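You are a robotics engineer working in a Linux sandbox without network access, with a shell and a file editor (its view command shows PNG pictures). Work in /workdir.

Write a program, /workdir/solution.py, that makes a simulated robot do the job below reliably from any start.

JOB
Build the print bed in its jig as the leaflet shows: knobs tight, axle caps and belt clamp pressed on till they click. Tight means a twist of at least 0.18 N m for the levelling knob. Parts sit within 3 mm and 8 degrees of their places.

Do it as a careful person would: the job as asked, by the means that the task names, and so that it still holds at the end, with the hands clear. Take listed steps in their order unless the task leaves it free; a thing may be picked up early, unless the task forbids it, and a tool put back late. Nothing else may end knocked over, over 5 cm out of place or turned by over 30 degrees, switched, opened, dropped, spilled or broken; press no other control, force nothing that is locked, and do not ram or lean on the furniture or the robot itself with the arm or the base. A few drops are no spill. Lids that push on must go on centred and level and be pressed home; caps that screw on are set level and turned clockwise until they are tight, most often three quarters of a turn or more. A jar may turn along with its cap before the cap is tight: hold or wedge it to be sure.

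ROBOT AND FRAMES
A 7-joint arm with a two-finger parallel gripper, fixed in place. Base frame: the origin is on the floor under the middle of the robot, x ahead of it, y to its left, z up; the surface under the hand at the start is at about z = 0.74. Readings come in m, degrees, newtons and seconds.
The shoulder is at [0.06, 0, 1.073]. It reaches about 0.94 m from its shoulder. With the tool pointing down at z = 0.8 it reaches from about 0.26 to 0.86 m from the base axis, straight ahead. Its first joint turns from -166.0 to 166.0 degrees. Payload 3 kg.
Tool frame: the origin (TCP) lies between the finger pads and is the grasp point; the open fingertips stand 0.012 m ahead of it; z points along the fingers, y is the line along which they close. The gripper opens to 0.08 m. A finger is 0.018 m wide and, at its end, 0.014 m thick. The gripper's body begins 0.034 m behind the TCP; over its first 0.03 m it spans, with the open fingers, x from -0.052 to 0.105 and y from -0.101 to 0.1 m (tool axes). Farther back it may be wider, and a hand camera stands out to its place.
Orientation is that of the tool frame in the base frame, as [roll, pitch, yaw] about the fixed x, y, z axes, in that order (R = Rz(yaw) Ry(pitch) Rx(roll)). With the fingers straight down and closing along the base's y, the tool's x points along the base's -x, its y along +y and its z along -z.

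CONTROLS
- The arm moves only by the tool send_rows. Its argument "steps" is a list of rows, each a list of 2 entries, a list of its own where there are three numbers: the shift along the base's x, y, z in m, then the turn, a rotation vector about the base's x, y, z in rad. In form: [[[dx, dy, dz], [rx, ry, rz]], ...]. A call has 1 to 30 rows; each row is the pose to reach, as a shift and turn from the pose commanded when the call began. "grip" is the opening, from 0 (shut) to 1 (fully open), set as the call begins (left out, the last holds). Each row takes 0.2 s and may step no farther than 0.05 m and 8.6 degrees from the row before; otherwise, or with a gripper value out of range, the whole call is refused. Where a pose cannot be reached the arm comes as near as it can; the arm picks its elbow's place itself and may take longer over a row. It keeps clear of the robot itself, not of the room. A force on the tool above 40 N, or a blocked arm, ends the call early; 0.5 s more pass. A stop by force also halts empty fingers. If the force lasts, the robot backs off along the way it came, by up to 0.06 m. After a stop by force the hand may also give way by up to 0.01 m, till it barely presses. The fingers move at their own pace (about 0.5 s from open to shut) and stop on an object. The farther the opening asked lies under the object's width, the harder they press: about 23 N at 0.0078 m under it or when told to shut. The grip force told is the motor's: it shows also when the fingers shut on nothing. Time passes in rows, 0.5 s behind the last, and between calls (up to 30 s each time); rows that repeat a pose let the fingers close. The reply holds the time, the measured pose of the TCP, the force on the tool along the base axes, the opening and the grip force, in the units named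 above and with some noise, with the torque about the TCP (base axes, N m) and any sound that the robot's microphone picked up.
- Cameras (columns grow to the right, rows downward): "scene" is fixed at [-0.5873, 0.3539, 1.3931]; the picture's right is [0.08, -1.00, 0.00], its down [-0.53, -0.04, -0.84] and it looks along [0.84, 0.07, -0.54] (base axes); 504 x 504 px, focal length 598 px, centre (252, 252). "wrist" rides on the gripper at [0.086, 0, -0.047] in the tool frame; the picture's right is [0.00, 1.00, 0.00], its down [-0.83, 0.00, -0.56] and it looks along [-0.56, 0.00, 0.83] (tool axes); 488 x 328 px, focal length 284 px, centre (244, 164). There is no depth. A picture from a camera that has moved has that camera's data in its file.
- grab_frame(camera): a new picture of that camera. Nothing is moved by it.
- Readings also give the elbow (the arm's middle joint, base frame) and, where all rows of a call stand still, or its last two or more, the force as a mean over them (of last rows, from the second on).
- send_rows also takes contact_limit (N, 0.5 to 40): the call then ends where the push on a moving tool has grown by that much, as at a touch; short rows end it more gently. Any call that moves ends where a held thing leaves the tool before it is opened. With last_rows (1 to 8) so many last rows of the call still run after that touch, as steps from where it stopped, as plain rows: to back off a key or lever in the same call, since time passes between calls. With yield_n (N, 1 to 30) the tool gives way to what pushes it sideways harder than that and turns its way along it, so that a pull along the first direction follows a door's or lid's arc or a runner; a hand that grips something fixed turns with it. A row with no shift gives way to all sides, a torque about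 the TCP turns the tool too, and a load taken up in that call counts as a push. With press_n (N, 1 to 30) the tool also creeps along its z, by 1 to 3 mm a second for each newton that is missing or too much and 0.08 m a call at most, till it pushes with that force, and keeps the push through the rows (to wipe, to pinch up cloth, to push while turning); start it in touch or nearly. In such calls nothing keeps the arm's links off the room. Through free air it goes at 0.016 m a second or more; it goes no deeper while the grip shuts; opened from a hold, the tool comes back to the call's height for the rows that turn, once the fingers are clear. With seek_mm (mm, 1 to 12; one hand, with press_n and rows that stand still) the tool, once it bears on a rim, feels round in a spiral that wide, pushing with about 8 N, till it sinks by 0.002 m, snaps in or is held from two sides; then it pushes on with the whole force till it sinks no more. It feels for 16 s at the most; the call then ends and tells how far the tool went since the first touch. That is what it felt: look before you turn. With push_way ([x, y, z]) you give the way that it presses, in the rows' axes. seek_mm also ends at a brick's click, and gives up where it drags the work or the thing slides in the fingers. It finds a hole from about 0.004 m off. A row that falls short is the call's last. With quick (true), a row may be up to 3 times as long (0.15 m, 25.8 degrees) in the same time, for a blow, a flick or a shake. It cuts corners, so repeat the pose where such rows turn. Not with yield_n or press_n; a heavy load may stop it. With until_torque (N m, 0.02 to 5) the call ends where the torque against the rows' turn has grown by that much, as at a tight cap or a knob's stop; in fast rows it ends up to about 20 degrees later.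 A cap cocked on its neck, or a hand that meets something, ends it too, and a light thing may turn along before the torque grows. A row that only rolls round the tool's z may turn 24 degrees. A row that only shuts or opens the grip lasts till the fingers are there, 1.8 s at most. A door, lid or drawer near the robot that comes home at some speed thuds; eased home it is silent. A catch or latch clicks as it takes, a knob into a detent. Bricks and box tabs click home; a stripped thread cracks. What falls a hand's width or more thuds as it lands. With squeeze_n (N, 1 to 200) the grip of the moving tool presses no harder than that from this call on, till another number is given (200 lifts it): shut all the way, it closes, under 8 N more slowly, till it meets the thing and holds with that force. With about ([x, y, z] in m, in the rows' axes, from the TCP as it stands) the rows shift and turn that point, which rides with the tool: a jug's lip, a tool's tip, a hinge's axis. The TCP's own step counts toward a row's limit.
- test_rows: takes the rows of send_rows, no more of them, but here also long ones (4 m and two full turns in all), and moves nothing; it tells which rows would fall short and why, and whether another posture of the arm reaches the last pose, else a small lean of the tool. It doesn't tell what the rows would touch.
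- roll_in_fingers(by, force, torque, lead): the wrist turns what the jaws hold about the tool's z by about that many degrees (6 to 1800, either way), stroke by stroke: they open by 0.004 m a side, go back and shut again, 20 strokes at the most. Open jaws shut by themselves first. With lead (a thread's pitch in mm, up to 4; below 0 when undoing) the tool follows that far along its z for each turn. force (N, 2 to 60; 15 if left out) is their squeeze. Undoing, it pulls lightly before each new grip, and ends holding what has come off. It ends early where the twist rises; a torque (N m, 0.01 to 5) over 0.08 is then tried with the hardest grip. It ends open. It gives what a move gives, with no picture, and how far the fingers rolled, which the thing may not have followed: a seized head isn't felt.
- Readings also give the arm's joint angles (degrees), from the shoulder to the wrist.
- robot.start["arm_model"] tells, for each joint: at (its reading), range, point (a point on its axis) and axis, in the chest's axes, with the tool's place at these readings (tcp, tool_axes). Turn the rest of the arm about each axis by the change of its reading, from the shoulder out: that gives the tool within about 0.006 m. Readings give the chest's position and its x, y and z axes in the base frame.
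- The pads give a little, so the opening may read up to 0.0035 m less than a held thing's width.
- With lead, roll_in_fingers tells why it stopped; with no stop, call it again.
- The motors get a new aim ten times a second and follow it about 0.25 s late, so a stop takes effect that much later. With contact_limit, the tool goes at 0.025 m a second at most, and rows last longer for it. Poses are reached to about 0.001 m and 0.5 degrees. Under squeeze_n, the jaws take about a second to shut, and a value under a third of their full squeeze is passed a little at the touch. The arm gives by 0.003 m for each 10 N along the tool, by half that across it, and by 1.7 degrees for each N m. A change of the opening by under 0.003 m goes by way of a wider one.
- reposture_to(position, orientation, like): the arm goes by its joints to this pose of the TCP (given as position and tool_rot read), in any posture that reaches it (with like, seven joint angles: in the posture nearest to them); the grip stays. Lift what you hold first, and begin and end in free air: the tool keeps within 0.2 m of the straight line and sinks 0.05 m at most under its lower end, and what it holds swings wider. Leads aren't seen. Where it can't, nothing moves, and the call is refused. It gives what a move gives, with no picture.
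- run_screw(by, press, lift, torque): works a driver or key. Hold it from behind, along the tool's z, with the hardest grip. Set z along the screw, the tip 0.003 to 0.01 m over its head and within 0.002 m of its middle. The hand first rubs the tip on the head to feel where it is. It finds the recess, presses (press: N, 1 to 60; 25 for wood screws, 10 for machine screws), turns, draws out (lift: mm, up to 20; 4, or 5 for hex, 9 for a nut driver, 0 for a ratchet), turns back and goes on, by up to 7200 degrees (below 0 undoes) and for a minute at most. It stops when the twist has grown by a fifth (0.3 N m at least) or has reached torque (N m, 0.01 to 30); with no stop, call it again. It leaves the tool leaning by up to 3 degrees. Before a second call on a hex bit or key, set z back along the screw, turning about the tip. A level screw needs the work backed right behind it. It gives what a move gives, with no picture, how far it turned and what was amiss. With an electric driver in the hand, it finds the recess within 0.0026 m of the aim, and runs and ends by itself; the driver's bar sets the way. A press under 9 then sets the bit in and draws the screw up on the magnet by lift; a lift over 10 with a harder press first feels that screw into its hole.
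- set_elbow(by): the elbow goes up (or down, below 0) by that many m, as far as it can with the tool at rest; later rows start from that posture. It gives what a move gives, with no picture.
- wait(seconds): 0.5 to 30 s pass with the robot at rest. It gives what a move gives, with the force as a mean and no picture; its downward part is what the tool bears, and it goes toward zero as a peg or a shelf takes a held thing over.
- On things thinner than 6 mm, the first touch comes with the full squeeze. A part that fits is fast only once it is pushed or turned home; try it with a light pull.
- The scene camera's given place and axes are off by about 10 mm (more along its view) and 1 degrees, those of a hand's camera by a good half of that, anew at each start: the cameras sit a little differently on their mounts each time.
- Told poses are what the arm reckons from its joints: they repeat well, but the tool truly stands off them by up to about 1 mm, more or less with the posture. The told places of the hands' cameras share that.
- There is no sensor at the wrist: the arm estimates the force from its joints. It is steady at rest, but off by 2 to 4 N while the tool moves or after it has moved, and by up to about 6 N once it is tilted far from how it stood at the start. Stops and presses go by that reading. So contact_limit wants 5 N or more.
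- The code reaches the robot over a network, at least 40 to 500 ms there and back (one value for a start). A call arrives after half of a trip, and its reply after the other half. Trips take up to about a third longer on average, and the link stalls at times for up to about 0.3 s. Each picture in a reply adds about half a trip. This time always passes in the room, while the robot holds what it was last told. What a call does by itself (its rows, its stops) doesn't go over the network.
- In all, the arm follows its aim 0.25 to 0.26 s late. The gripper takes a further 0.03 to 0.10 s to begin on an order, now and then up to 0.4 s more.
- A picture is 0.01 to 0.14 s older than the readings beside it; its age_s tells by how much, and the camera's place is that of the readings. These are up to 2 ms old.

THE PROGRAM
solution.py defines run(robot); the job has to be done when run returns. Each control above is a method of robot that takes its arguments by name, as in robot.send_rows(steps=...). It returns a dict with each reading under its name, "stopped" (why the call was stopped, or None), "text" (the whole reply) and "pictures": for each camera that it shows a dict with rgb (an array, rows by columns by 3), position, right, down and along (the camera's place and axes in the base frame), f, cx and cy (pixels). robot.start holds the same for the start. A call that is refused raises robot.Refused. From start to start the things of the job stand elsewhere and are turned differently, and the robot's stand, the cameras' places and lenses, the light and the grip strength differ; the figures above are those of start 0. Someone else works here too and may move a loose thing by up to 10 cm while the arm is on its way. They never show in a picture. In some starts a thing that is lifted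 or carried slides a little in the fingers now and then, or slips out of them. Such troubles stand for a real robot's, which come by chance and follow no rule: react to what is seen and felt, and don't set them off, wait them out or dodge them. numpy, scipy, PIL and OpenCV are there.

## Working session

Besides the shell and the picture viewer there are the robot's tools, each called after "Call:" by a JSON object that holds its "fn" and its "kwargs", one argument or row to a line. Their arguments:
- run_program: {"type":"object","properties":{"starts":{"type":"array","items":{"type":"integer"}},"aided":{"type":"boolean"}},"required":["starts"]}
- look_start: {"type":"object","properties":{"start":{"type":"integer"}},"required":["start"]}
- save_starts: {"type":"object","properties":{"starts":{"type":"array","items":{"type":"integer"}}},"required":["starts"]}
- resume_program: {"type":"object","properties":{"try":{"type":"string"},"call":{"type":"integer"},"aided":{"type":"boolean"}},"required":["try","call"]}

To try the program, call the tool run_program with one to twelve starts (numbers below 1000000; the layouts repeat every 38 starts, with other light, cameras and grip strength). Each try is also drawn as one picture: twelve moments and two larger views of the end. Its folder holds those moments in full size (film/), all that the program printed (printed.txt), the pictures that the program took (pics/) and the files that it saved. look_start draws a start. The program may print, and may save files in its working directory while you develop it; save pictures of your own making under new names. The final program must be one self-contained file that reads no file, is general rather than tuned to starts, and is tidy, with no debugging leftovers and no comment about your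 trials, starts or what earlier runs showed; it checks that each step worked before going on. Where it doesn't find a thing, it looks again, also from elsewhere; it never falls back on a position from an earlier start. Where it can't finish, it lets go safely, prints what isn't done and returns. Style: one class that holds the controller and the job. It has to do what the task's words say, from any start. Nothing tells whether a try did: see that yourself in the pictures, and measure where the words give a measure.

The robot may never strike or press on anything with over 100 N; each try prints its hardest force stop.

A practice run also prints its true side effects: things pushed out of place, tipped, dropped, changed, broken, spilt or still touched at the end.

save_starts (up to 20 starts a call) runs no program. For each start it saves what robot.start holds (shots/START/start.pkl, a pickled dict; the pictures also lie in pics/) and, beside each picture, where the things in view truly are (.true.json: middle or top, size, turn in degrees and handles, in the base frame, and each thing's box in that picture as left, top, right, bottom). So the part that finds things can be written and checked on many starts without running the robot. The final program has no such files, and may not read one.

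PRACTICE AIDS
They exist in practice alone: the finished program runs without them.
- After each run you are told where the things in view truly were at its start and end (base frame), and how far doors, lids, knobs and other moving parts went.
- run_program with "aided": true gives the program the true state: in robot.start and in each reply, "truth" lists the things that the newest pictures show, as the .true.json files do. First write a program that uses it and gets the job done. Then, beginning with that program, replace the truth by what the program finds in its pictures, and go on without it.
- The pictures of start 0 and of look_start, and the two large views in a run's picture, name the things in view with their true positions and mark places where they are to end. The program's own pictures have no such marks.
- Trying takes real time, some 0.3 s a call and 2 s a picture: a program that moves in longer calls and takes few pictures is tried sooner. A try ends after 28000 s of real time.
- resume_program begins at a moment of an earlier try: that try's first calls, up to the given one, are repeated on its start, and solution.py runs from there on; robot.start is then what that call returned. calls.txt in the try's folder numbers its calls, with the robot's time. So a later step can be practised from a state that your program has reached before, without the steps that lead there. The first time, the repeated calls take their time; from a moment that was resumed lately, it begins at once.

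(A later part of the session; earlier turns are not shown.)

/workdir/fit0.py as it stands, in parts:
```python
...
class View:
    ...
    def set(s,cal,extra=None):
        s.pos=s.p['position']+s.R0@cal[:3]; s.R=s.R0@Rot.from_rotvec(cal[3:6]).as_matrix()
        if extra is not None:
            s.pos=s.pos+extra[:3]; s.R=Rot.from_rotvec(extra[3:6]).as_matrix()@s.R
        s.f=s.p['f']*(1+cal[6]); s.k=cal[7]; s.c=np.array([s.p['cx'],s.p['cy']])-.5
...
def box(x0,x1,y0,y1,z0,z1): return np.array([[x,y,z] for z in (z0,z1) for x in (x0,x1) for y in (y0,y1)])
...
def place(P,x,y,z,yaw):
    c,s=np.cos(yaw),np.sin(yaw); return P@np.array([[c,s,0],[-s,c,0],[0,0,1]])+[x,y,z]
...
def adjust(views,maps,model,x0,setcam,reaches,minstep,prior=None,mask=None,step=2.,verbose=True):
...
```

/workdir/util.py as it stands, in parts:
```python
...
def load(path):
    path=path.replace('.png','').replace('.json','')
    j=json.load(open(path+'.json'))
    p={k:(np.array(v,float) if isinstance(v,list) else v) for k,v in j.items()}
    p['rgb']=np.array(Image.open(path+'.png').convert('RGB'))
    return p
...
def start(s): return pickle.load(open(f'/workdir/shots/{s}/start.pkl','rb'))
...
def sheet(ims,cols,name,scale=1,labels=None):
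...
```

Call:
{"fn": "run_program", "kwargs": {
  "starts": [1,26,29],
  "aided": true
}}

```text
start 1: the program ran to its end; ended at 36 s after 25 calls; force stops 0; side effects: none; picture: runs/006_start1/film.png
truly, at the start (base frame, m): cable guide middle [0.551, 0.596, 0.748], turned 121.0 degrees; long spacer middle [0.787, 0.254, 0.749], turned -106.0 degrees; long spacer middle [0.528, 0.373, 0.749], turned -127.0 degrees; long spacer middle [0.451, 0.263, 0.749], turned -20.0 degrees; short spacer middle [0.663, 0.418, 0.747], turned -87.0 degrees; bed carriage middle [0.73, 0.534, 0.755], turned -97.0 degrees; rail roller middle [0.508, -0.023, 0.745], turned -59.0 degrees; rail roller middle [0.48, -0.165, 0.745], turned 137.0 degrees; rail roller middle [0.655, 0.021, 0.745], turned 64.0 degrees; rail roller middle [0.466, 0.086, 0.745], turned 2.0 degrees; levelling knob middle [0.794, 0.179, 0.745], turned -127.0 degrees; axle cap middle [0.443, 0.167, 0.747], turned 72.0 degrees; levelling knob middle [0.761, -0.079, 0.745], turned -95.0 degrees; axle cap middle [0.496, 0.189, 0.747], turned 88.0 degrees; levelling knob middle [0.618, -0.081, 0.745], turned -43.0 degrees; axle cap middle [0.432, 0.214, 0.747], turned -45.0 degrees
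truly, at the end (base frame, m): cable guide middle [0.551, 0.596, 0.748], turned 121.0 degrees; long spacer middle [0.787, 0.254, 0.749], turned -106.0 degrees; long spacer middle [0.528, 0.373, 0.749], turned -127.0 degrees; long spacer middle [0.451, 0.263, 0.749], turned -20.0 degrees; short spacer middle [0.663, 0.418, 0.747], turned -87.0 degrees; bed carriage middle [0.73, 0.534, 0.755], turned -97.0 degrees; rail roller middle [0.508, -0.023, 0.745], turned -59.0 degrees; rail roller middle [0.48, -0.165, 0.745], turned 137.0 degrees; rail roller middle [0.655, 0.021, 0.745], turned 64.0 degrees; rail roller middle [0.466, 0.086, 0.745], turned 2.0 degrees; levelling knob middle [0.794, 0.179, 0.745], turned -127.0 degrees; axle cap middle [0.443, 0.167, 0.747], turned 72.0 degrees; levelling knob middle [0.761, -0.079, 0.745], turned -95.0 degrees; axle cap middle [0.496, 0.189, 0.747], turned 88.0 degrees; levelling knob middle [0.618, -0.081, 0.745], turned -43.0 degrees; axle cap middle [0.432, 0.214, 0.747], turned -45.0 degrees
 [0.605 0.205 0.997] err [-0.1 -0.1  0.1] [ 0.09 -0.    0.07] None [0.0, 1.1, -2.2] [14.6, 20.9, 4.2, 98.9, 6.0, 78.9, 19.5] 2.5
 [0.619 0.233 0.927] err [ 0.  -0.3 -0.3] [-0.    0.1  -0.08] None [0.0, 1.3, -1.4] [24.9, 19.0, -4.1, 116.7, 16.2, 42.4, 97.4] 6.0
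 [0.566 0.207 0.91 ] err [0.3 0.1 0.4] [ 0.1  -0.01 -0.1 ] None [0.1, 2.7, -1.3] [18.9, 13.0, 3.3, 127.6, -1.1, 39.3, 26.1] 9.5
 [0.616 0.175 0.927] err [-0.  -0.1  0.2] [-0.01 -0.1  -0.08] None [0.8, 0.4, -1.7] [10.2, 18.7, 9.8, 115.4, -15.4, 51.7, -52.2] 13.0
 [0.649 0.203 0.907] err [-0.3  0.   0.3] [-0.1  -0.2   0.15] None [0.1, 1.4, -0.5] [14.9, 39.6, 1.7, 82.5, 7.8, 84.4, 16.8] 16.5
 [0.637 0.203 1.091] err [0.  0.  0.2] [ 0.1  -0.01 -0.1 ] None [1.3, 1.4, -0.6] [18.7, 10.2, 0.7, 102.3, -0.1, 67.4, 22.5] 18.8
 [0.654 0.522 0.992] err [-0.6 -0.  -0.1] [ 0.07 -0.08  0.09] None [-0.2, 2.8, -1.1] [36.7, 57.3, 10.9, 41.8, -9.3, 81.3, 2.6] 21.9
 [0.465 0.48  0.992] err [-0.2 -0.  -0. ] [ 0.08 -0.06 -0.1 ] None [1.5, 2.7, -1.9] [34.2, 18.8, 17.1, 106.5, -6.6, 55.6, 4.4] 24.3
elbow [0.465 0.48  0.992] err [-0.1 -0.  -0.2] [ 0.08 -0.06 -0.1 ] None [1.4, 2.9, -2.0] [34.2, 18.8, 17.1, 106.4, -6.6, 55.7, 4.4] 25.2
 [0.474 0.198 1.016] err [-0.5 -0.4  0.4] [ 0.12  0.19 -0.1 ] None [0.9, 2.1, -2.4] [18.8, -0.9, 6.6, 125.4, 0.2, 74.1, -0.2] 28.1
 [ 0.484 -0.125  1.016] err [-0.2 -0.5  0.4] [ 0.14  0.16 -0.02] None [1.1, 0.7, 0.2] [-2.5, -2.2, -13.9, 126.8, -0.4, 76.2, 0.3] 31.2
elbow [ 0.484 -0.125  1.016] err [-0.2 -0.2  0.4] [0.12 0.06 0.08] None [1.1, 0.5, 0.3] [-2.5, -2.2, -13.8, 126.8, -0.4, 76.2, 0.3] 32.2
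 [ 0.635 -0.138  0.995] err [ 0.3  0.4 -0.4] [-0.12 -0.06  0.05] None [0.6, 1.6, -1.1] [-1.9, 13.0, -12.1, 113.2, 3.1, 55.6, -2.1] 34.3
elbow [ 0.635 -0.138  0.995] err [ 0.2  0.3 -0.3] [-0.12 -0.06  0.05] None [0.6, 1.6, -1.0] [-1.9, 13.0, -12.1, 113.3, 3.1, 55.6, -2.1] 35.2
real 22.527013540267944

start 26: the program ran to its end; ended at 36 s after 26 calls; force stops 0; side effects: none; picture: runs/006_start26/film.png
truly, at the start (base frame, m): cable guide middle [0.086, 0.63, 0.748], turned 134.0 degrees; long spacer middle [0.447, 0.298, 0.749], turned 176.0 degrees; long spacer middle [0.309, 0.583, 0.749], turned 9.0 degrees; long spacer middle [0.026, 0.802, 0.749], turned 127.0 degrees; short spacer middle [0.266, 0.561, 0.747], turned -71.0 degrees; bed carriage middle [0.296, 0.763, 0.755], turned 27.0 degrees; rail roller middle [0.316, 0.453, 0.745], turned 136.0 degrees; rail roller middle [0.641, 0.547, 0.745], turned 14.0 degrees; rail roller middle [0.711, 0.501, 0.745], turned 71.0 degrees; rail roller middle [0.54, 0.362, 0.745], turned 66.0 degrees; levelling knob middle [0.646, 0.309, 0.745], turned 86.0 degrees; axle cap middle [0.487, 0.328, 0.747], turned -4.0 degrees; levelling knob middle [0.72, 0.341, 0.745], turned -132.0 degrees; axle cap middle [0.363, 0.39, 0.747], turned 31.0 degrees; levelling knob middle [0.811, 0.211, 0.745], turned 85.0 degrees; axle cap middle [0.401, 0.312, 0.747], turned 3.0 degrees
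truly, at the end (base frame, m): cable guide middle [0.086, 0.63, 0.748], turned 134.0 degrees; long spacer middle [0.447, 0.298, 0.749], turned 176.0 degrees; long spacer middle [0.309, 0.583, 0.749], turned 9.0 degrees; long spacer middle [0.026, 0.802, 0.749], turned 127.0 degrees; short spacer middle [0.266, 0.561, 0.747], turned -71.0 degrees; bed carriage middle [0.296, 0.763, 0.755], turned 27.0 degrees; rail roller middle [0.316, 0.453, 0.745], turned 136.0 degrees; rail roller middle [0.641, 0.547, 0.745], turned 14.0 degrees; rail roller middle [0.711, 0.501, 0.745], turned 71.0 degrees; rail roller middle [0.54, 0.362, 0.745], turned 66.0 degrees; levelling knob middle [0.646, 0.309, 0.745], turned 86.0 degrees; axle cap middle [0.487, 0.328, 0.747], turned -4.0 degrees; levelling knob middle [0.72, 0.341, 0.745], turned -132.0 degrees; axle cap middle [0.363, 0.39, 0.747], turned 31.0 degrees; levelling knob middle [0.811, 0.211, 0.745], turned 85.0 degrees; axle cap middle [0.401, 0.312, 0.747], turned 3.0 degrees
 [0.485 0.497 0.997] err [ 0.1 -0.7 -0.5] [ 0.06  0.2  -0.07] None [-0.5, -1.5, 0.6] [57.5, 36.8, -12.1, 74.3, 7.9, 89.8, 0.1] 3.5
elbow [0.485 0.497 0.997] err [-0.  -0.7 -0.4] [ 0.06  0.2  -0.07] None [-0.4, -1.6, 0.7] [57.5, 36.8, -12.0, 74.3, 7.9, 89.8, 0.1] 4.4
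 [0.473 0.527 0.927] err [ 0.  -0.1 -0.2] [ 0.14  0.01 -0.12] None [-0.7, 0.2, 2.0] [68.8, 32.1, -22.2, 97.5, 26.7, 55.4, 73.9] 7.6
elbow [0.473 0.527 0.927] err [ 0.3 -0.4 -0.1] [ 0.06  0.08 -0.1 ] None [-1.1, 0.4, 1.5] [55.2, 30.2, -6.3, 98.1, 16.7, 53.0, 79.6] 8.8
 [0.458 0.47  0.91 ] err [-0.6 -0.1 -0.2] [ 0.07 -0.07  0.1 ] None [0.0, 2.0, 0.8] [46.4, 22.8, 3.6, 112.6, -2.0, 44.6, 6.0] 12.1
 [0.515 0.485 0.927] err [ 0.1 -0.8 -0.3] [ 0.14 -0.01  0.02] None [0.8, 0.8, 0.7] [37.5, 30.7, 13.2, 97.6, -20.1, 55.6, -69.1] 15.4
elbow [0.515 0.485 0.927] err [ 0.  -0.7 -0.2] [ 0.14 -0.01  0.02] None [1.0, 1.1, 1.0] [37.6, 30.7, 13.2, 97.7, -20.1, 55.6, -69.0] 16.3
 [0.516 0.528 0.907] err [-0.4 -0.3  0.1] [ 0.07 -0.07  0.2 ] None [1.2, 0.4, 0.9] [47.7, 69.0, 3.3, 30.0, -1.1, 108.9, 4.2] 19.6
 [0.508 0.52  1.091] err [-0.3 -0.2  0.2] [-0.14  0.   -0.1 ] None [0.0, 0.0, 1.3] [48.2, 24.7, 1.4, 81.4, -0.7, 74.0, 4.7] 21.8
 [0.255 0.75  0.992] err [-0.3 -0.3 -0.1] [-0.03 -0.1  -0.23] None [1.3, -0.8, -1.1] [69.1, 50.0, 11.7, 55.1, -9.3, 75.7, 3.8] 24.7
 [0.153 0.585 0.995] err [ 0.1 -0.4 -0.8] [ 0.03 -0.11 -0.1 ] None [0.7, 0.7, 2.6] [64.3, 13.3, 17.5, 113.3, -4.9, 55.6, 3.4] 26.9
elbow [0.153 0.585 0.995] err [ 0.1 -0.3 -0.8] [-0.07 -0.09 -0.1 ] None [0.6, 0.9, 2.7] [64.3, 13.4, 17.5, 113.2, -4.9, 55.6, 3.5] 27.7
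 [0.377 0.382 1.012] err [-0.1 -0.7 -0.1] [ 0.01 -0.01 -0.21] None [0.4, 0.2, -0.9] [46.0, 2.7, 4.3, 122.1, -0.2, 68.9, 0.4] 30.4
 [0.584 0.17  1.004] err [ 0.2 -0.1 -0.1] [ 0.23 -0.08 -0.13] None [0.2, -0.8, 0.8] [28.1, 8.3, -10.5, 117.3, 1.9, 61.1, -1.3] 33.1
 [0.744 0.305 0.992] err [ 0.2  0.1 -0.1] [ 0.13 -0.05 -0.15] None [-0.6, -0.4, 1.1] [30.8, 42.2, -10.2, 68.4, 7.4, 70.0, -3.3] 35.4
real 22.324392080307007

start 29: the program ran to its end; ended at 38 s after 25 calls; force stops 0; side effects: none; picture: runs/006_start29/film.png
truly, at the start (base frame, m): cable guide middle [0.585, 0.488, 0.748], turned -79.0 degrees; long spacer middle [0.308, -0.016, 0.749], turned -93.0 degrees; long spacer middle [0.286, 0.118, 0.749], turned 145.0 degrees; long spacer middle [0.288, 0.234, 0.749], turned 92.0 degrees; short spacer middle [0.501, 0.318, 0.747], turned -85.0 degrees; bed carriage middle [0.37, 0.391, 0.755], turned -17.0 degrees; rail roller middle [0.566, 0.248, 0.745], turned 180.0 degrees; rail roller middle [0.661, -0.007, 0.745], turned 176.0 degrees; rail roller middle [0.495, -0.388, 0.745], turned -83.0 degrees; rail roller middle [0.328, -0.135, 0.745], turned -54.0 degrees; levelling knob middle [0.703, -0.13, 0.745], turned 8.0 degrees; axle cap middle [0.335, 0.151, 0.747], turned -25.0 degrees; levelling knob middle [0.517, -0.166, 0.745], turned -72.0 degrees; axle cap middle [0.417, -0.148, 0.747], turned -91.0 degrees; levelling knob middle [0.622, -0.384, 0.745], turned -16.0 degrees; axle cap middle [0.674, -0.29, 0.747], turned -3.0 degrees
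truly, at the end (base frame, m): cable guide middle [0.585, 0.488, 0.748], turned -79.0 degrees; long spacer middle [0.308, -0.016, 0.749], turned -93.0 degrees; long spacer middle [0.286, 0.118, 0.749], turned 145.0 degrees; long spacer middle [0.288, 0.234, 0.749], turned 92.0 degrees; short spacer middle [0.501, 0.318, 0.747], turned -85.0 degrees; bed carriage middle [0.37, 0.391, 0.755], turned -17.0 degrees; rail roller middle [0.566, 0.248, 0.745], turned 180.0 degrees; rail roller middle [0.661, -0.007, 0.745], turned 176.0 degrees; rail roller middle [0.495, -0.388, 0.745], turned -83.0 degrees; rail roller middle [0.328, -0.135, 0.745], turned -54.0 degrees; levelling knob middle [0.703, -0.13, 0.745], turned 8.0 degrees; axle cap middle [0.335, 0.151, 0.747], turned -25.0 degrees; levelling knob middle [0.517, -0.166, 0.745], turned -72.0 degrees; axle cap middle [0.417, -0.148, 0.747], turned -91.0 degrees; levelling knob middle [0.622, -0.384, 0.745], turned -16.0 degrees; axle cap middle [0.674, -0.29, 0.747], turned -3.0 degrees
 [0.473 0.101 0.997] err [ 0.1 -0.4 -0.5] [-0.09  0.1  -0.07] None [-1.3, -0.5, 0.2] [16.6, -4.3, -4.9, 132.7, 4.8, 71.2, 12.6] 1.9
 [0.487 0.129 0.927] err [-0.3  0.  -0.2] [-0.1  -0.1  -0.12] None [1.0, -0.4, -1.6] [15.0, -3.9, 0.2, 148.2, 17.2, 34.6, 89.2] 5.8
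 [0.434 0.103 0.91 ] err [0.2 0.5 0.5] [-0.1   0.01 -0.1 ] None [0.5, 1.1, -1.2] [17.3, -10.2, -2.0, 157.9, -0.9, 32.3, 19.2] 9.5
 [0.484 0.071 0.927] err [ 0.2 -0.1  0.1] [-0.31 -0.06  0.12] None [-0.2, -0.7, -0.7] [19.1, -4.4, -7.3, 147.2, -15.5, 41.6, -58.2] 13.2
 [0.517 0.099 0.907] err [0.2 0.2 0.5] [-0.18 -0.09 -0.11] None [-0.3, -0.3, -1.5] [20.9, 15.4, -11.3, 122.0, 9.1, 70.7, 7.3] 16.9
 [0.505 0.099 1.091] err [0.  0.1 0.2] [0.01 0.1  0.2 ] None [-1.4, -1.5, 0.4] [21.8, -16.8, -8.7, 133.5, -2.7, 63.2, 17.5] 19.6
 [0.523 0.417 0.992] err [0.  0.3 0.1] [ 0.07  0.07 -0.  ] None [0.2, 0.7, -2.7] [35.9, 17.4, 6.7, 107.4, -2.4, 55.3, 1.6] 22.9
 [0.368 0.413 1.01 ] err [-0.  -0.3  0.3] [ 0.22 -0.04  0.03] None [0.7, 1.4, 0.7] [40.5, 4.5, 13.0, 120.5, -0.9, 66.2, 0.6] 25.2
elbow [0.368 0.413 1.01 ] err [ 0.1 -0.3  0.2] [ 0.22 -0.04  0.03] None [-0.1, 1.4, 0.8] [40.5, 4.5, 13.0, 120.5, -1.0, 66.2, 0.6] 26.3
 [0.37  0.107 1.017] err [-0.2  0.1  0.1] [0.05 0.12 0.23] None [-0.1, -0.9, -0.7] [25.4, -19.1, -6.1, 144.6, -1.6, 79.5, 1.4] 29.4
 [ 0.372 -0.235  1.017] err [-0.5  0.1  0.4] [-0.06 -0.08  0.05] None [-3.4, 0.5, -1.8] [-1.9, -10.0, -34.2, 133.6, -4.6, 79.7, 4.4] 32.8
elbow [ 0.372 -0.235  1.017] err [-0.5  0.3  0.4] [-0.06 -0.08  0.15] None [-3.2, 1.0, -2.5] [-1.9, -10.0, -34.2, 133.6, -4.6, 79.7, 4.4] 33.9
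 [ 0.541 -0.234  1.006] err [ 0.1  0.3 -0.1] [-0.07 -0.15  0.02] None [-0.6, -0.8, -1.0] [2.5, 7.3, -29.2, 118.8, 3.9, 63.5, -2.9] 36.5
elbow [ 0.541 -0.234  1.006] err [-0.   0.2  0. ] [ 0.01 -0.2   0.01] None [-0.3, -0.8, -1.3] [2.5, 7.3, -29.2, 118.8, 3.9, 63.5, -2.9] 37.5
real 23.249595403671265
```

```bash
cd /workdir; ls runs; cat runs/*start26/printed.txt runs/*start29/printed.txt
```

```text
003_start2
004_start0
005_start0
006_start1
006_start26
006_start29
 [0.485 0.497 0.997] err [ 0.1 -0.7 -0.5] [ 0.06  0.2  -0.07] None [-0.5, -1.5, 0.6] [57.5, 36.8, -12.1, 74.3, 7.9, 89.8, 0.1] 3.5
elbow [0.485 0.497 0.997] err [-0.  -0.7 -0.4] [ 0.06  0.2  -0.07] None [-0.4, -1.6, 0.7] [57.5, 36.8, -12.0, 74.3, 7.9, 89.8, 0.1] 4.4
 [0.473 0.527 0.927] err [ 0.  -0.1 -0.2] [ 0.14  0.01 -0.12] None [-0.7, 0.2, 2.0] [68.8, 32.1, -22.2, 97.5, 26.7, 55.4, 73.9] 7.6
elbow [0.473 0.527 0.927] err [ 0.3 -0.4 -0.1] [ 0.06  0.08 -0.1 ] None [-1.1, 0.4, 1.5] [55.2, 30.2, -6.3, 98.1, 16.7, 53.0, 79.6] 8.8
 [0.458 0.47  0.91 ] err [-0.6 -0.1 -0.2] [ 0.07 -0.07  0.1 ] None [0.0, 2.0, 0.8] [46.4, 22.8, 3.6, 112.6, -2.0, 44.6, 6.0] 12.1
 [0.515 0.485 0.927] err [ 0.1 -0.8 -0.3] [ 0.14 -0.01  0.02] None [0.8, 0.8, 0.7] [37.5, 30.7, 13.2, 97.6, -20.1, 55.6, -69.1] 15.4
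elbow [0.515 0.485 0.927] err [ 0.  -0.7 -0.2] [ 0.14 -0.01  0.02] None [1.0, 1.1, 1.0] [37.6, 30.7, 13.2, 97.7, -20.1, 55.6, -69.0] 16.3
 [0.516 0.528 0.907] err [-0.4 -0.3  0.1] [ 0.07 -0.07  0.2 ] None [1.2, 0.4, 0.9] [47.7, 69.0, 3.3, 30.0, -1.1, 108.9, 4.2] 19.6
 [0.508 0.52  1.091] err [-0.3 -0.2  0.2] [-0.14  0.   -0.1 ] None [0.0, 0.0, 1.3] [48.2, 24.7, 1.4, 81.4, -0.7, 74.0, 4.7] 21.8
 [0.255 0.75  0.992] err [-0.3 -0.3 -0.1] [-0.03 -0.1  -0.23] None [1.3, -0.8, -1.1] [69.1, 50.0, 11.7, 55.1, -9.3, 75.7, 3.8] 24.7
 [0.153 0.585 0.995] err [ 0.1 -0.4 -0.8] [ 0.03 -0.11 -0.1 ] None [0.7, 0.7, 2.6] [64.3, 13.3, 17.5, 113.3, -4.9, 55.6, 3.4] 26.9
elbow [0.153 0.585 0.995] err [ 0.1 -0.3 -0.8] [-0.07 -0.09 -0.1 ] None [0.6, 0.9, 2.7] [64.3, 13.4, 17.5, 113.2, -4.9, 55.6, 3.5] 27.7
 [0.377 0.382 1.012] err [-0.1 -0.7 -0.1] [ 0.01 -0.01 -0.21] None [0.4, 0.2, -0.9] [46.0, 2.7, 4.3, 122.1, -0.2, 68.9, 0.4] 30.4
 [0.584 0.17  1.004] err [ 0.2 -0.1 -0.1] [ 0.23 -0.08 -0.13] None [0.2, -0.8, 0.8] [28.1, 8.3, -10.5, 117.3, 1.9, 61.1, -1.3] 33.1
 [0.744 0.305 0.992] err [ 0.2  0.1 -0.1] [ 0.13 -0.05 -0.15] None [-0.6, -0.4, 1.1] [30.8, 42.2, -10.2, 68.4, 7.4, 70.0, -3.3] 35.4
real 22.324392080307007
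 [0.473 0.101 0.997] err [ 0.1 -0.4 -0.5] [-0.09  0.1  -0.07] None [-1.3, -0.5, 0.2] [16.6, -4.3, -4.9, 132.7, 4.8, 71.2, 12.6] 1.9
 [0.487 0.129 0.927] err [-0.3  0.  -0.2] [-0.1  -0.1  -0.12] None [1.0, -0.4, -1.6] [15.0, -3.9, 0.2, 148.2, 17.2, 34.6, 89.2] 5.8
 [0.434 0.103 0.91 ] err [0.2 0.5 0.5] [-0.1   0.01 -0.1 ] None [0.5, 1.1, -1.2] [17.3, -10.2, -2.0, 157.9, -0.9, 32.3, 19.2] 9.5
 [0.484 0.071 0.927] err [ 0.2 -0.1  0.1] [-0.31 -0.06  0.12] None [-0.2, -0.7, -0.7] [19.1, -4.4, -7.3, 147.2, -15.5, 41.6, -58.2] 13.2
 [0.517 0.099 0.907] err [0.2 0.2 0.5] [-0.18 -0.09 -0.11] None [-0.3, -0.3, -1.5] [20.9, 15.4, -11.3, 122.0, 9.1, 70.7, 7.3] 16.9
 [0.505 0.099 1.091] err [0.  0.1 0.2] [0.01 0.1  0.2 ] None [-1.4, -1.5, 0.4] [21.8, -16.8, -8.7, 133.5, -2.7, 63.2, 17.5] 19.6
 [0.523 0.417 0.992] err [0.  0.3 0.1] [ 0.07  0.07 -0.  ] None [0.2, 0.7, -2.7] [35.9, 17.4, 6.7, 107.4, -2.4, 55.3, 1.6] 22.9
 [0.368 0.413 1.01 ] err [-0.  -0.3  0.3] [ 0.22 -0.04  0.03] None [0.7, 1.4, 0.7] [40.5, 4.5, 13.0, 120.5, -0.9, 66.2, 0.6] 25.2
elbow [0.368 0.413 1.01 ] err [ 0.1 -0.3  0.2] [ 0.22 -0.04  0.03] None [-0.1, 1.4, 0.8] [40.5, 4.5, 13.0, 120.5, -1.0, 66.2, 0.6] 26.3
 [0.37  0.107 1.017] err [-0.2  0.1  0.1] [0.05 0.12 0.23] None [-0.1, -0.9, -0.7] [25.4, -19.1, -6.1, 144.6, -1.6, 79.5, 1.4] 29.4
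 [ 0.372 -0.235  1.017] err [-0.5  0.1  0.4] [-0.06 -0.08  0.05] None [-3.4, 0.5, -1.8] [-1.9, -10.0, -34.2, 133.6, -4.6, 79.7, 4.4] 32.8
elbow [ 0.372 -0.235  1.017] err [-0.5  0.3  0.4] [-0.06 -0.08  0.15] None [-3.2, 1.0, -2.5] [-1.9, -10.0, -34.2, 133.6, -4.6, 79.7, 4.4] 33.9
 [ 0.541 -0.234  1.006] err [ 0.1  0.3 -0.1] [-0.07 -0.15  0.02] None [-0.6, -0.8, -1.0] [2.5, 7.3, -29.2, 118.8, 3.9, 63.5, -2.9] 36.5
elbow [ 0.541 -0.234  1.006] err [-0.   0.2  0. ] [ 0.01 -0.2   0.01] None [-0.3, -0.8, -1.3] [2.5, 7.3, -29.2, 118.8, 3.9, 63.5, -2.9] 37.5
real 23.249595403671265
```

```bash
cd /workdir; python3 -c "
from util import *
L=pickle.load(open('runs/006_start1/log.pkl','rb'))['log']
L2=pickle.load(open('runs/006_start29/log.pkl','rb'))['log']
sheet([l['pic']['rgb'] for l in L+L2[5:10]],4,'a',0.9,range(20))
"
```

```text
(no output)
```

View /workdir/v/a.png

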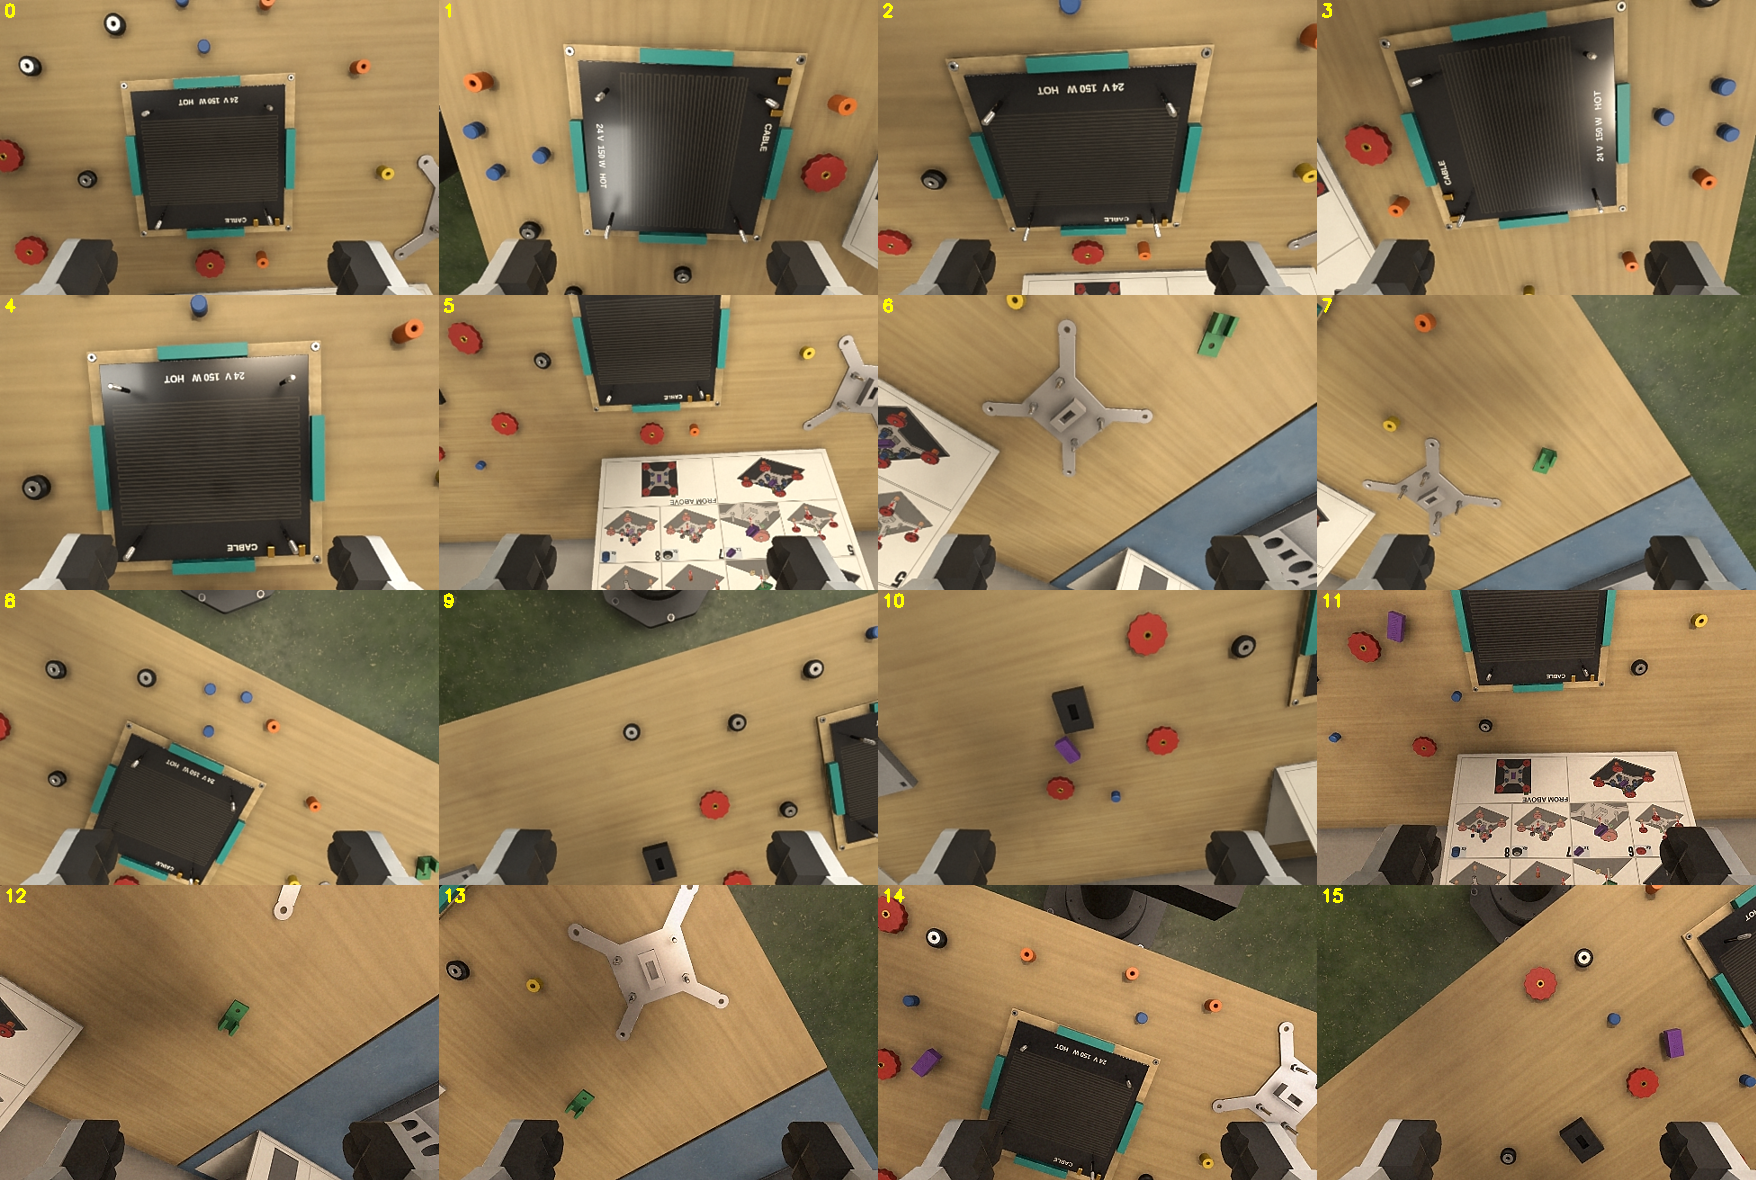

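```bash
cd /workdir; cat > t6.py <<'EOF'
from fit0 import *
np.set_printoptions(suppress=True,precision=2,linewidth=200)
RC=np.array([[0,-.82714,-.56199],[1,0,0],[0,-.56199,.82714]])
def model(x):
    a,b,l,h=.095,.1068,.0399,x[3]; z0=h-1e-4
    B=[box(a,b,-l,l,z0,h),box(-b,-a,-l,l,z0,h),box(-l,l,a,b,z0,h),box(-l,l,-b,-a,z0,h)]
    return [place(S,x[0],x[1],.74,x[2]) for S in B]
def setcam(v,i,x): v.set(np.r_[x[4:10],0,0])
for name in ['005_start0','006_start1','006_start26','006_start29']:
  L=pickle.load(open(f'runs/{name}/log.pkl','rb'))
  if name[2]=='5': jig=(.352,.41,np.pi/4)
  else: jig=L['jig'];L=L['log']
  print(name)
  D=np.array([l['pic']['position']-l['pos']-Rot.from_euler('xyz',l['rot'],degrees=True).apply([.086,0,-.047]) for l in L])*1000
  print('cam-tcp',D.mean(0),D.std(0))
  L=[l for l in L if l['tag']=='bed']
  for mode in 'abc':
    views=[]
    for l in L:
        p=dict(l['pic']);R=Rot.from_euler('xyz',l['rot'],degrees=True).as_matrix()
        if mode=='b': p['right'],p['down'],p['along']=(R@RC).T
        if mode=='c': R=np.c_[p['right'],p['down'],p['along']]@RC.T
        if mode!='a': p['position']=np.array(l['pos'])+R@[.086,0,-.047]
        views.append(View(p))
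    maps=[cv2.GaussianBlur(v.img@np.array([-.62,1,-.38],np.float32),(0,0),.6) for v in views]
    x,obs=adjust(views,maps,model,[jig[0],jig[1],jig[2]-np.pi/2,.0145]+[0]*6,setcam,[25,16,12,8,5,3,2,2],4)
    print(mode,x*1000)
EOF
python3 t6.py
```

```text
005_start0
cam-tcp [-0.51  0.23  0.21] [0.23 0.26 0.2 ]
n 5004 mad 0.189 rms 0.334
a [ 351.19  408.91 -784.15   14.18    3.56   -2.14    6.62   -1.4    -4.09   10.64]
n 5014 mad 0.184 rms 0.341
b [ 352.    408.74 -782.19   13.95    3.14   -1.88    6.71   -1.64   -1.89    7.96]
n 5010 mad 0.179 rms 0.338
c [ 351.89  408.73 -781.76   14.07    3.19   -1.91    6.62   -1.67   -2.13    8.72]
006_start1
cam-tcp [ 0.73 -0.25  0.26] [0.18 0.16 0.14]
n 1695 mad 0.162 rms 0.305
a [  639.11   190.57 -1573.53    13.94    -0.31     0.48     3.45    10.03    -7.2     -1.67]
n 1691 mad 0.174 rms 0.32
b [  638.32   190.5  -1568.14    14.05    -0.61     0.25     3.26     7.55    -6.23    -7.9 ]
n 1690 mad 0.158 rms 0.308
c [  638.49   190.67 -1574.28    14.28    -0.07     0.86     3.       9.79    -8.18    -1.17]
006_start26
cam-tcp [-0.4   0.36  0.2 ] [0.17 0.3  0.1 ]
n 1615 mad 0.169 rms 0.32
a [ 457.12  515.29 -779.89   14.73    1.75    6.96    7.08    6.49   -6.08   -2.01]
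n 1612 mad 0.17 rms 0.334
b [ 458.31  514.71 -777.2    14.48    0.16    6.45    7.31    3.45   -0.73   -3.99]
n 1614 mad 0.167 rms 0.324
c [ 457.83  514.68 -775.61   14.83    0.98    6.88    6.94    4.89   -3.66   -5.93]
006_start29
cam-tcp [0.13 0.64 0.09] [0.18 0.24 0.14]
n 1850 mad 0.239 rms 0.385
a [  488.09    91.06 -1566.03    14.39    -5.2      2.22     7.7     -5.04    -3.37    -9.8 ]
n 1855 mad 0.247 rms 0.394
b [  488.25    90.35 -1570.23    14.65    -4.83     2.39     7.5     -5.82    -5.14    -6.65]
n 1852 mad 0.224 rms 0.378
c [  488.2     90.53 -1567.46    14.72    -4.98     2.63     7.37    -4.81    -3.92    -8.44]
```

```bash
cd /workdir; cat > t7.py <<'EOF'
from util import *
np.set_printoptions(suppress=True,precision=2,linewidth=200)
st={}
for s in range(38):
    p=start(s)['pictures']['wrist']; img=cv2.GaussianBlur(p['rgb'].astype(np.float32),(0,0),.8)+6
    a=np.log(img[...,0]/img[...,1]); b=np.log(img[...,2]/img[...,1])
    w=(a>.1)&(a<.45)&(b<-.3)&(b>-.7)&(img[...,1]>60)
    a0,b0=np.median(a[w]),np.median(b[w])
    st.setdefault('woodref',[]).append((a0,b0,np.median(img[...,1][w])))
    wa,wb=a[w]-a0,b[w]-b0
    st.setdefault('woodlo',[]).append((np.percentile(wa,1),np.percentile(wb,1),0));st.setdefault('woodhi',[]).append((np.percentile(wa,99),np.percentile(wb,99),0))
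    for t in json.load(open(f'shots/{s}/pics/000_wrist.true.json'))['things']:
        if 'box' not in t: continue
        l,tp,r,bt=t['box']
        if l<3 or tp<3 or r>484 or bt>255 or r-l<8: continue
        A=a[tp:bt,l:r]-a0;B=b[tp:bt,l:r]-b0; G=img[tp:bt,l:r,1]; bg=np.median(img[max(tp-15,0):bt+15,max(l-15,0):r+15,1])
        d=np.hypot(A,B); m=d>np.percentile(d,60 if 'carr' not in t['name'] else 80)
        if 'roller' in t['name']: m=G<np.percentile(G,40)
        st.setdefault(t['name'],[]).append((np.median(A[m]),np.median(B[m]),np.median(G[m])/bg))
    for n,m in (('clamp',(a-a0>.1)&(b-b0>.9)),('teal',(a-a0<-.7)&(b-b0>.2)&(b-b0<.6))):
        if m.sum()>60: st.setdefault(n,[]).append((np.median(a[m]-a0),np.median(b[m]-b0),np.median(img[...,1][m])/np.median(img[...,1][w])))
for k,v in st.items():
    v=np.array(v); print(k,len(v),'min',v.min(0),'p10',np.percentile(v,10,axis=0),'med',np.median(v,0),'p90',np.percentile(v,90,axis=0),'max',v.max(0))
EOF
python3 t7.py
```

```text
woodref 38 min [  0.15  -0.46 111.58] p10 [  0.17  -0.45 119.39] med [  0.21  -0.42 134.38] p90 [  0.24  -0.38 158.52] max [  0.3   -0.33 198.4 ]
woodlo 38 min [-0.2  -0.04  0.  ] p10 [-0.06 -0.04  0.  ] med [-0.04 -0.03  0.  ] p90 [-0.02 -0.03  0.  ] max [-0.02 -0.02  0.  ]
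woodhi 38 min [0.02 0.03 0.  ] p10 [0.03 0.06 0.  ] med [0.03 0.08 0.  ] p90 [0.04 0.1  0.  ] max [0.06 0.13 0.  ]
rail roller 83 min [-0.04 -0.01  0.25] p10 [-0.03  0.02  0.3 ] med [-0.    0.07  0.35] p90 [0.03 0.12 0.4 ] max [0.04 0.18 0.54]
levelling knob 58 min [0.53 0.06 0.31] p10 [0.72 0.17 0.43] med [0.85 0.19 0.45] p90 [0.9  0.25 0.53] max [0.92 0.27 0.6 ]
axle cap 58 min [-0.52  0.6   0.51] p10 [-0.49  0.69  0.6 ] med [-0.45  0.74  0.67] p90 [-0.38  0.76  0.72] max [-0.3   0.78  0.76]
clamp 28 min [0.25 0.92 0.38] p10 [0.28 0.98 0.41] med [0.33 1.04 0.47] p90 [0.34 1.06 0.57] max [0.35 1.08 0.63]
teal 35 min [-1.07  0.28  0.77] p10 [-1.04  0.28  0.84] med [-0.96  0.29  0.99] p90 [-0.91  0.3   1.13] max [-0.87  0.3   1.19]
long spacer 33 min [ 0.35 -0.51  0.36] p10 [ 0.38 -0.47  0.47] med [ 0.44 -0.37  0.58] p90 [ 0.49 -0.31  0.67] max [ 0.5  -0.24  0.8 ]
short spacer 13 min [-0.04 -0.81  0.69] p10 [-0.02 -0.76  0.74] med [ 0.01 -0.67  0.88] p90 [ 0.06 -0.59  1.02] max [ 0.07 -0.55  1.07]
cable guide 9 min [-0.73 -0.11  0.75] p10 [-0.73 -0.11  0.75] med [-0.71 -0.09  0.8 ] p90 [-0.66 -0.07  0.87] max [-0.61 -0.02  0.87]
bed carriage 4 min [-0.11  0.28  0.95] p10 [-0.11  0.28  0.95] med [-0.1   0.29  0.98] p90 [-0.1  0.3  1. ] max [-0.1   0.31  1.  ]
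```

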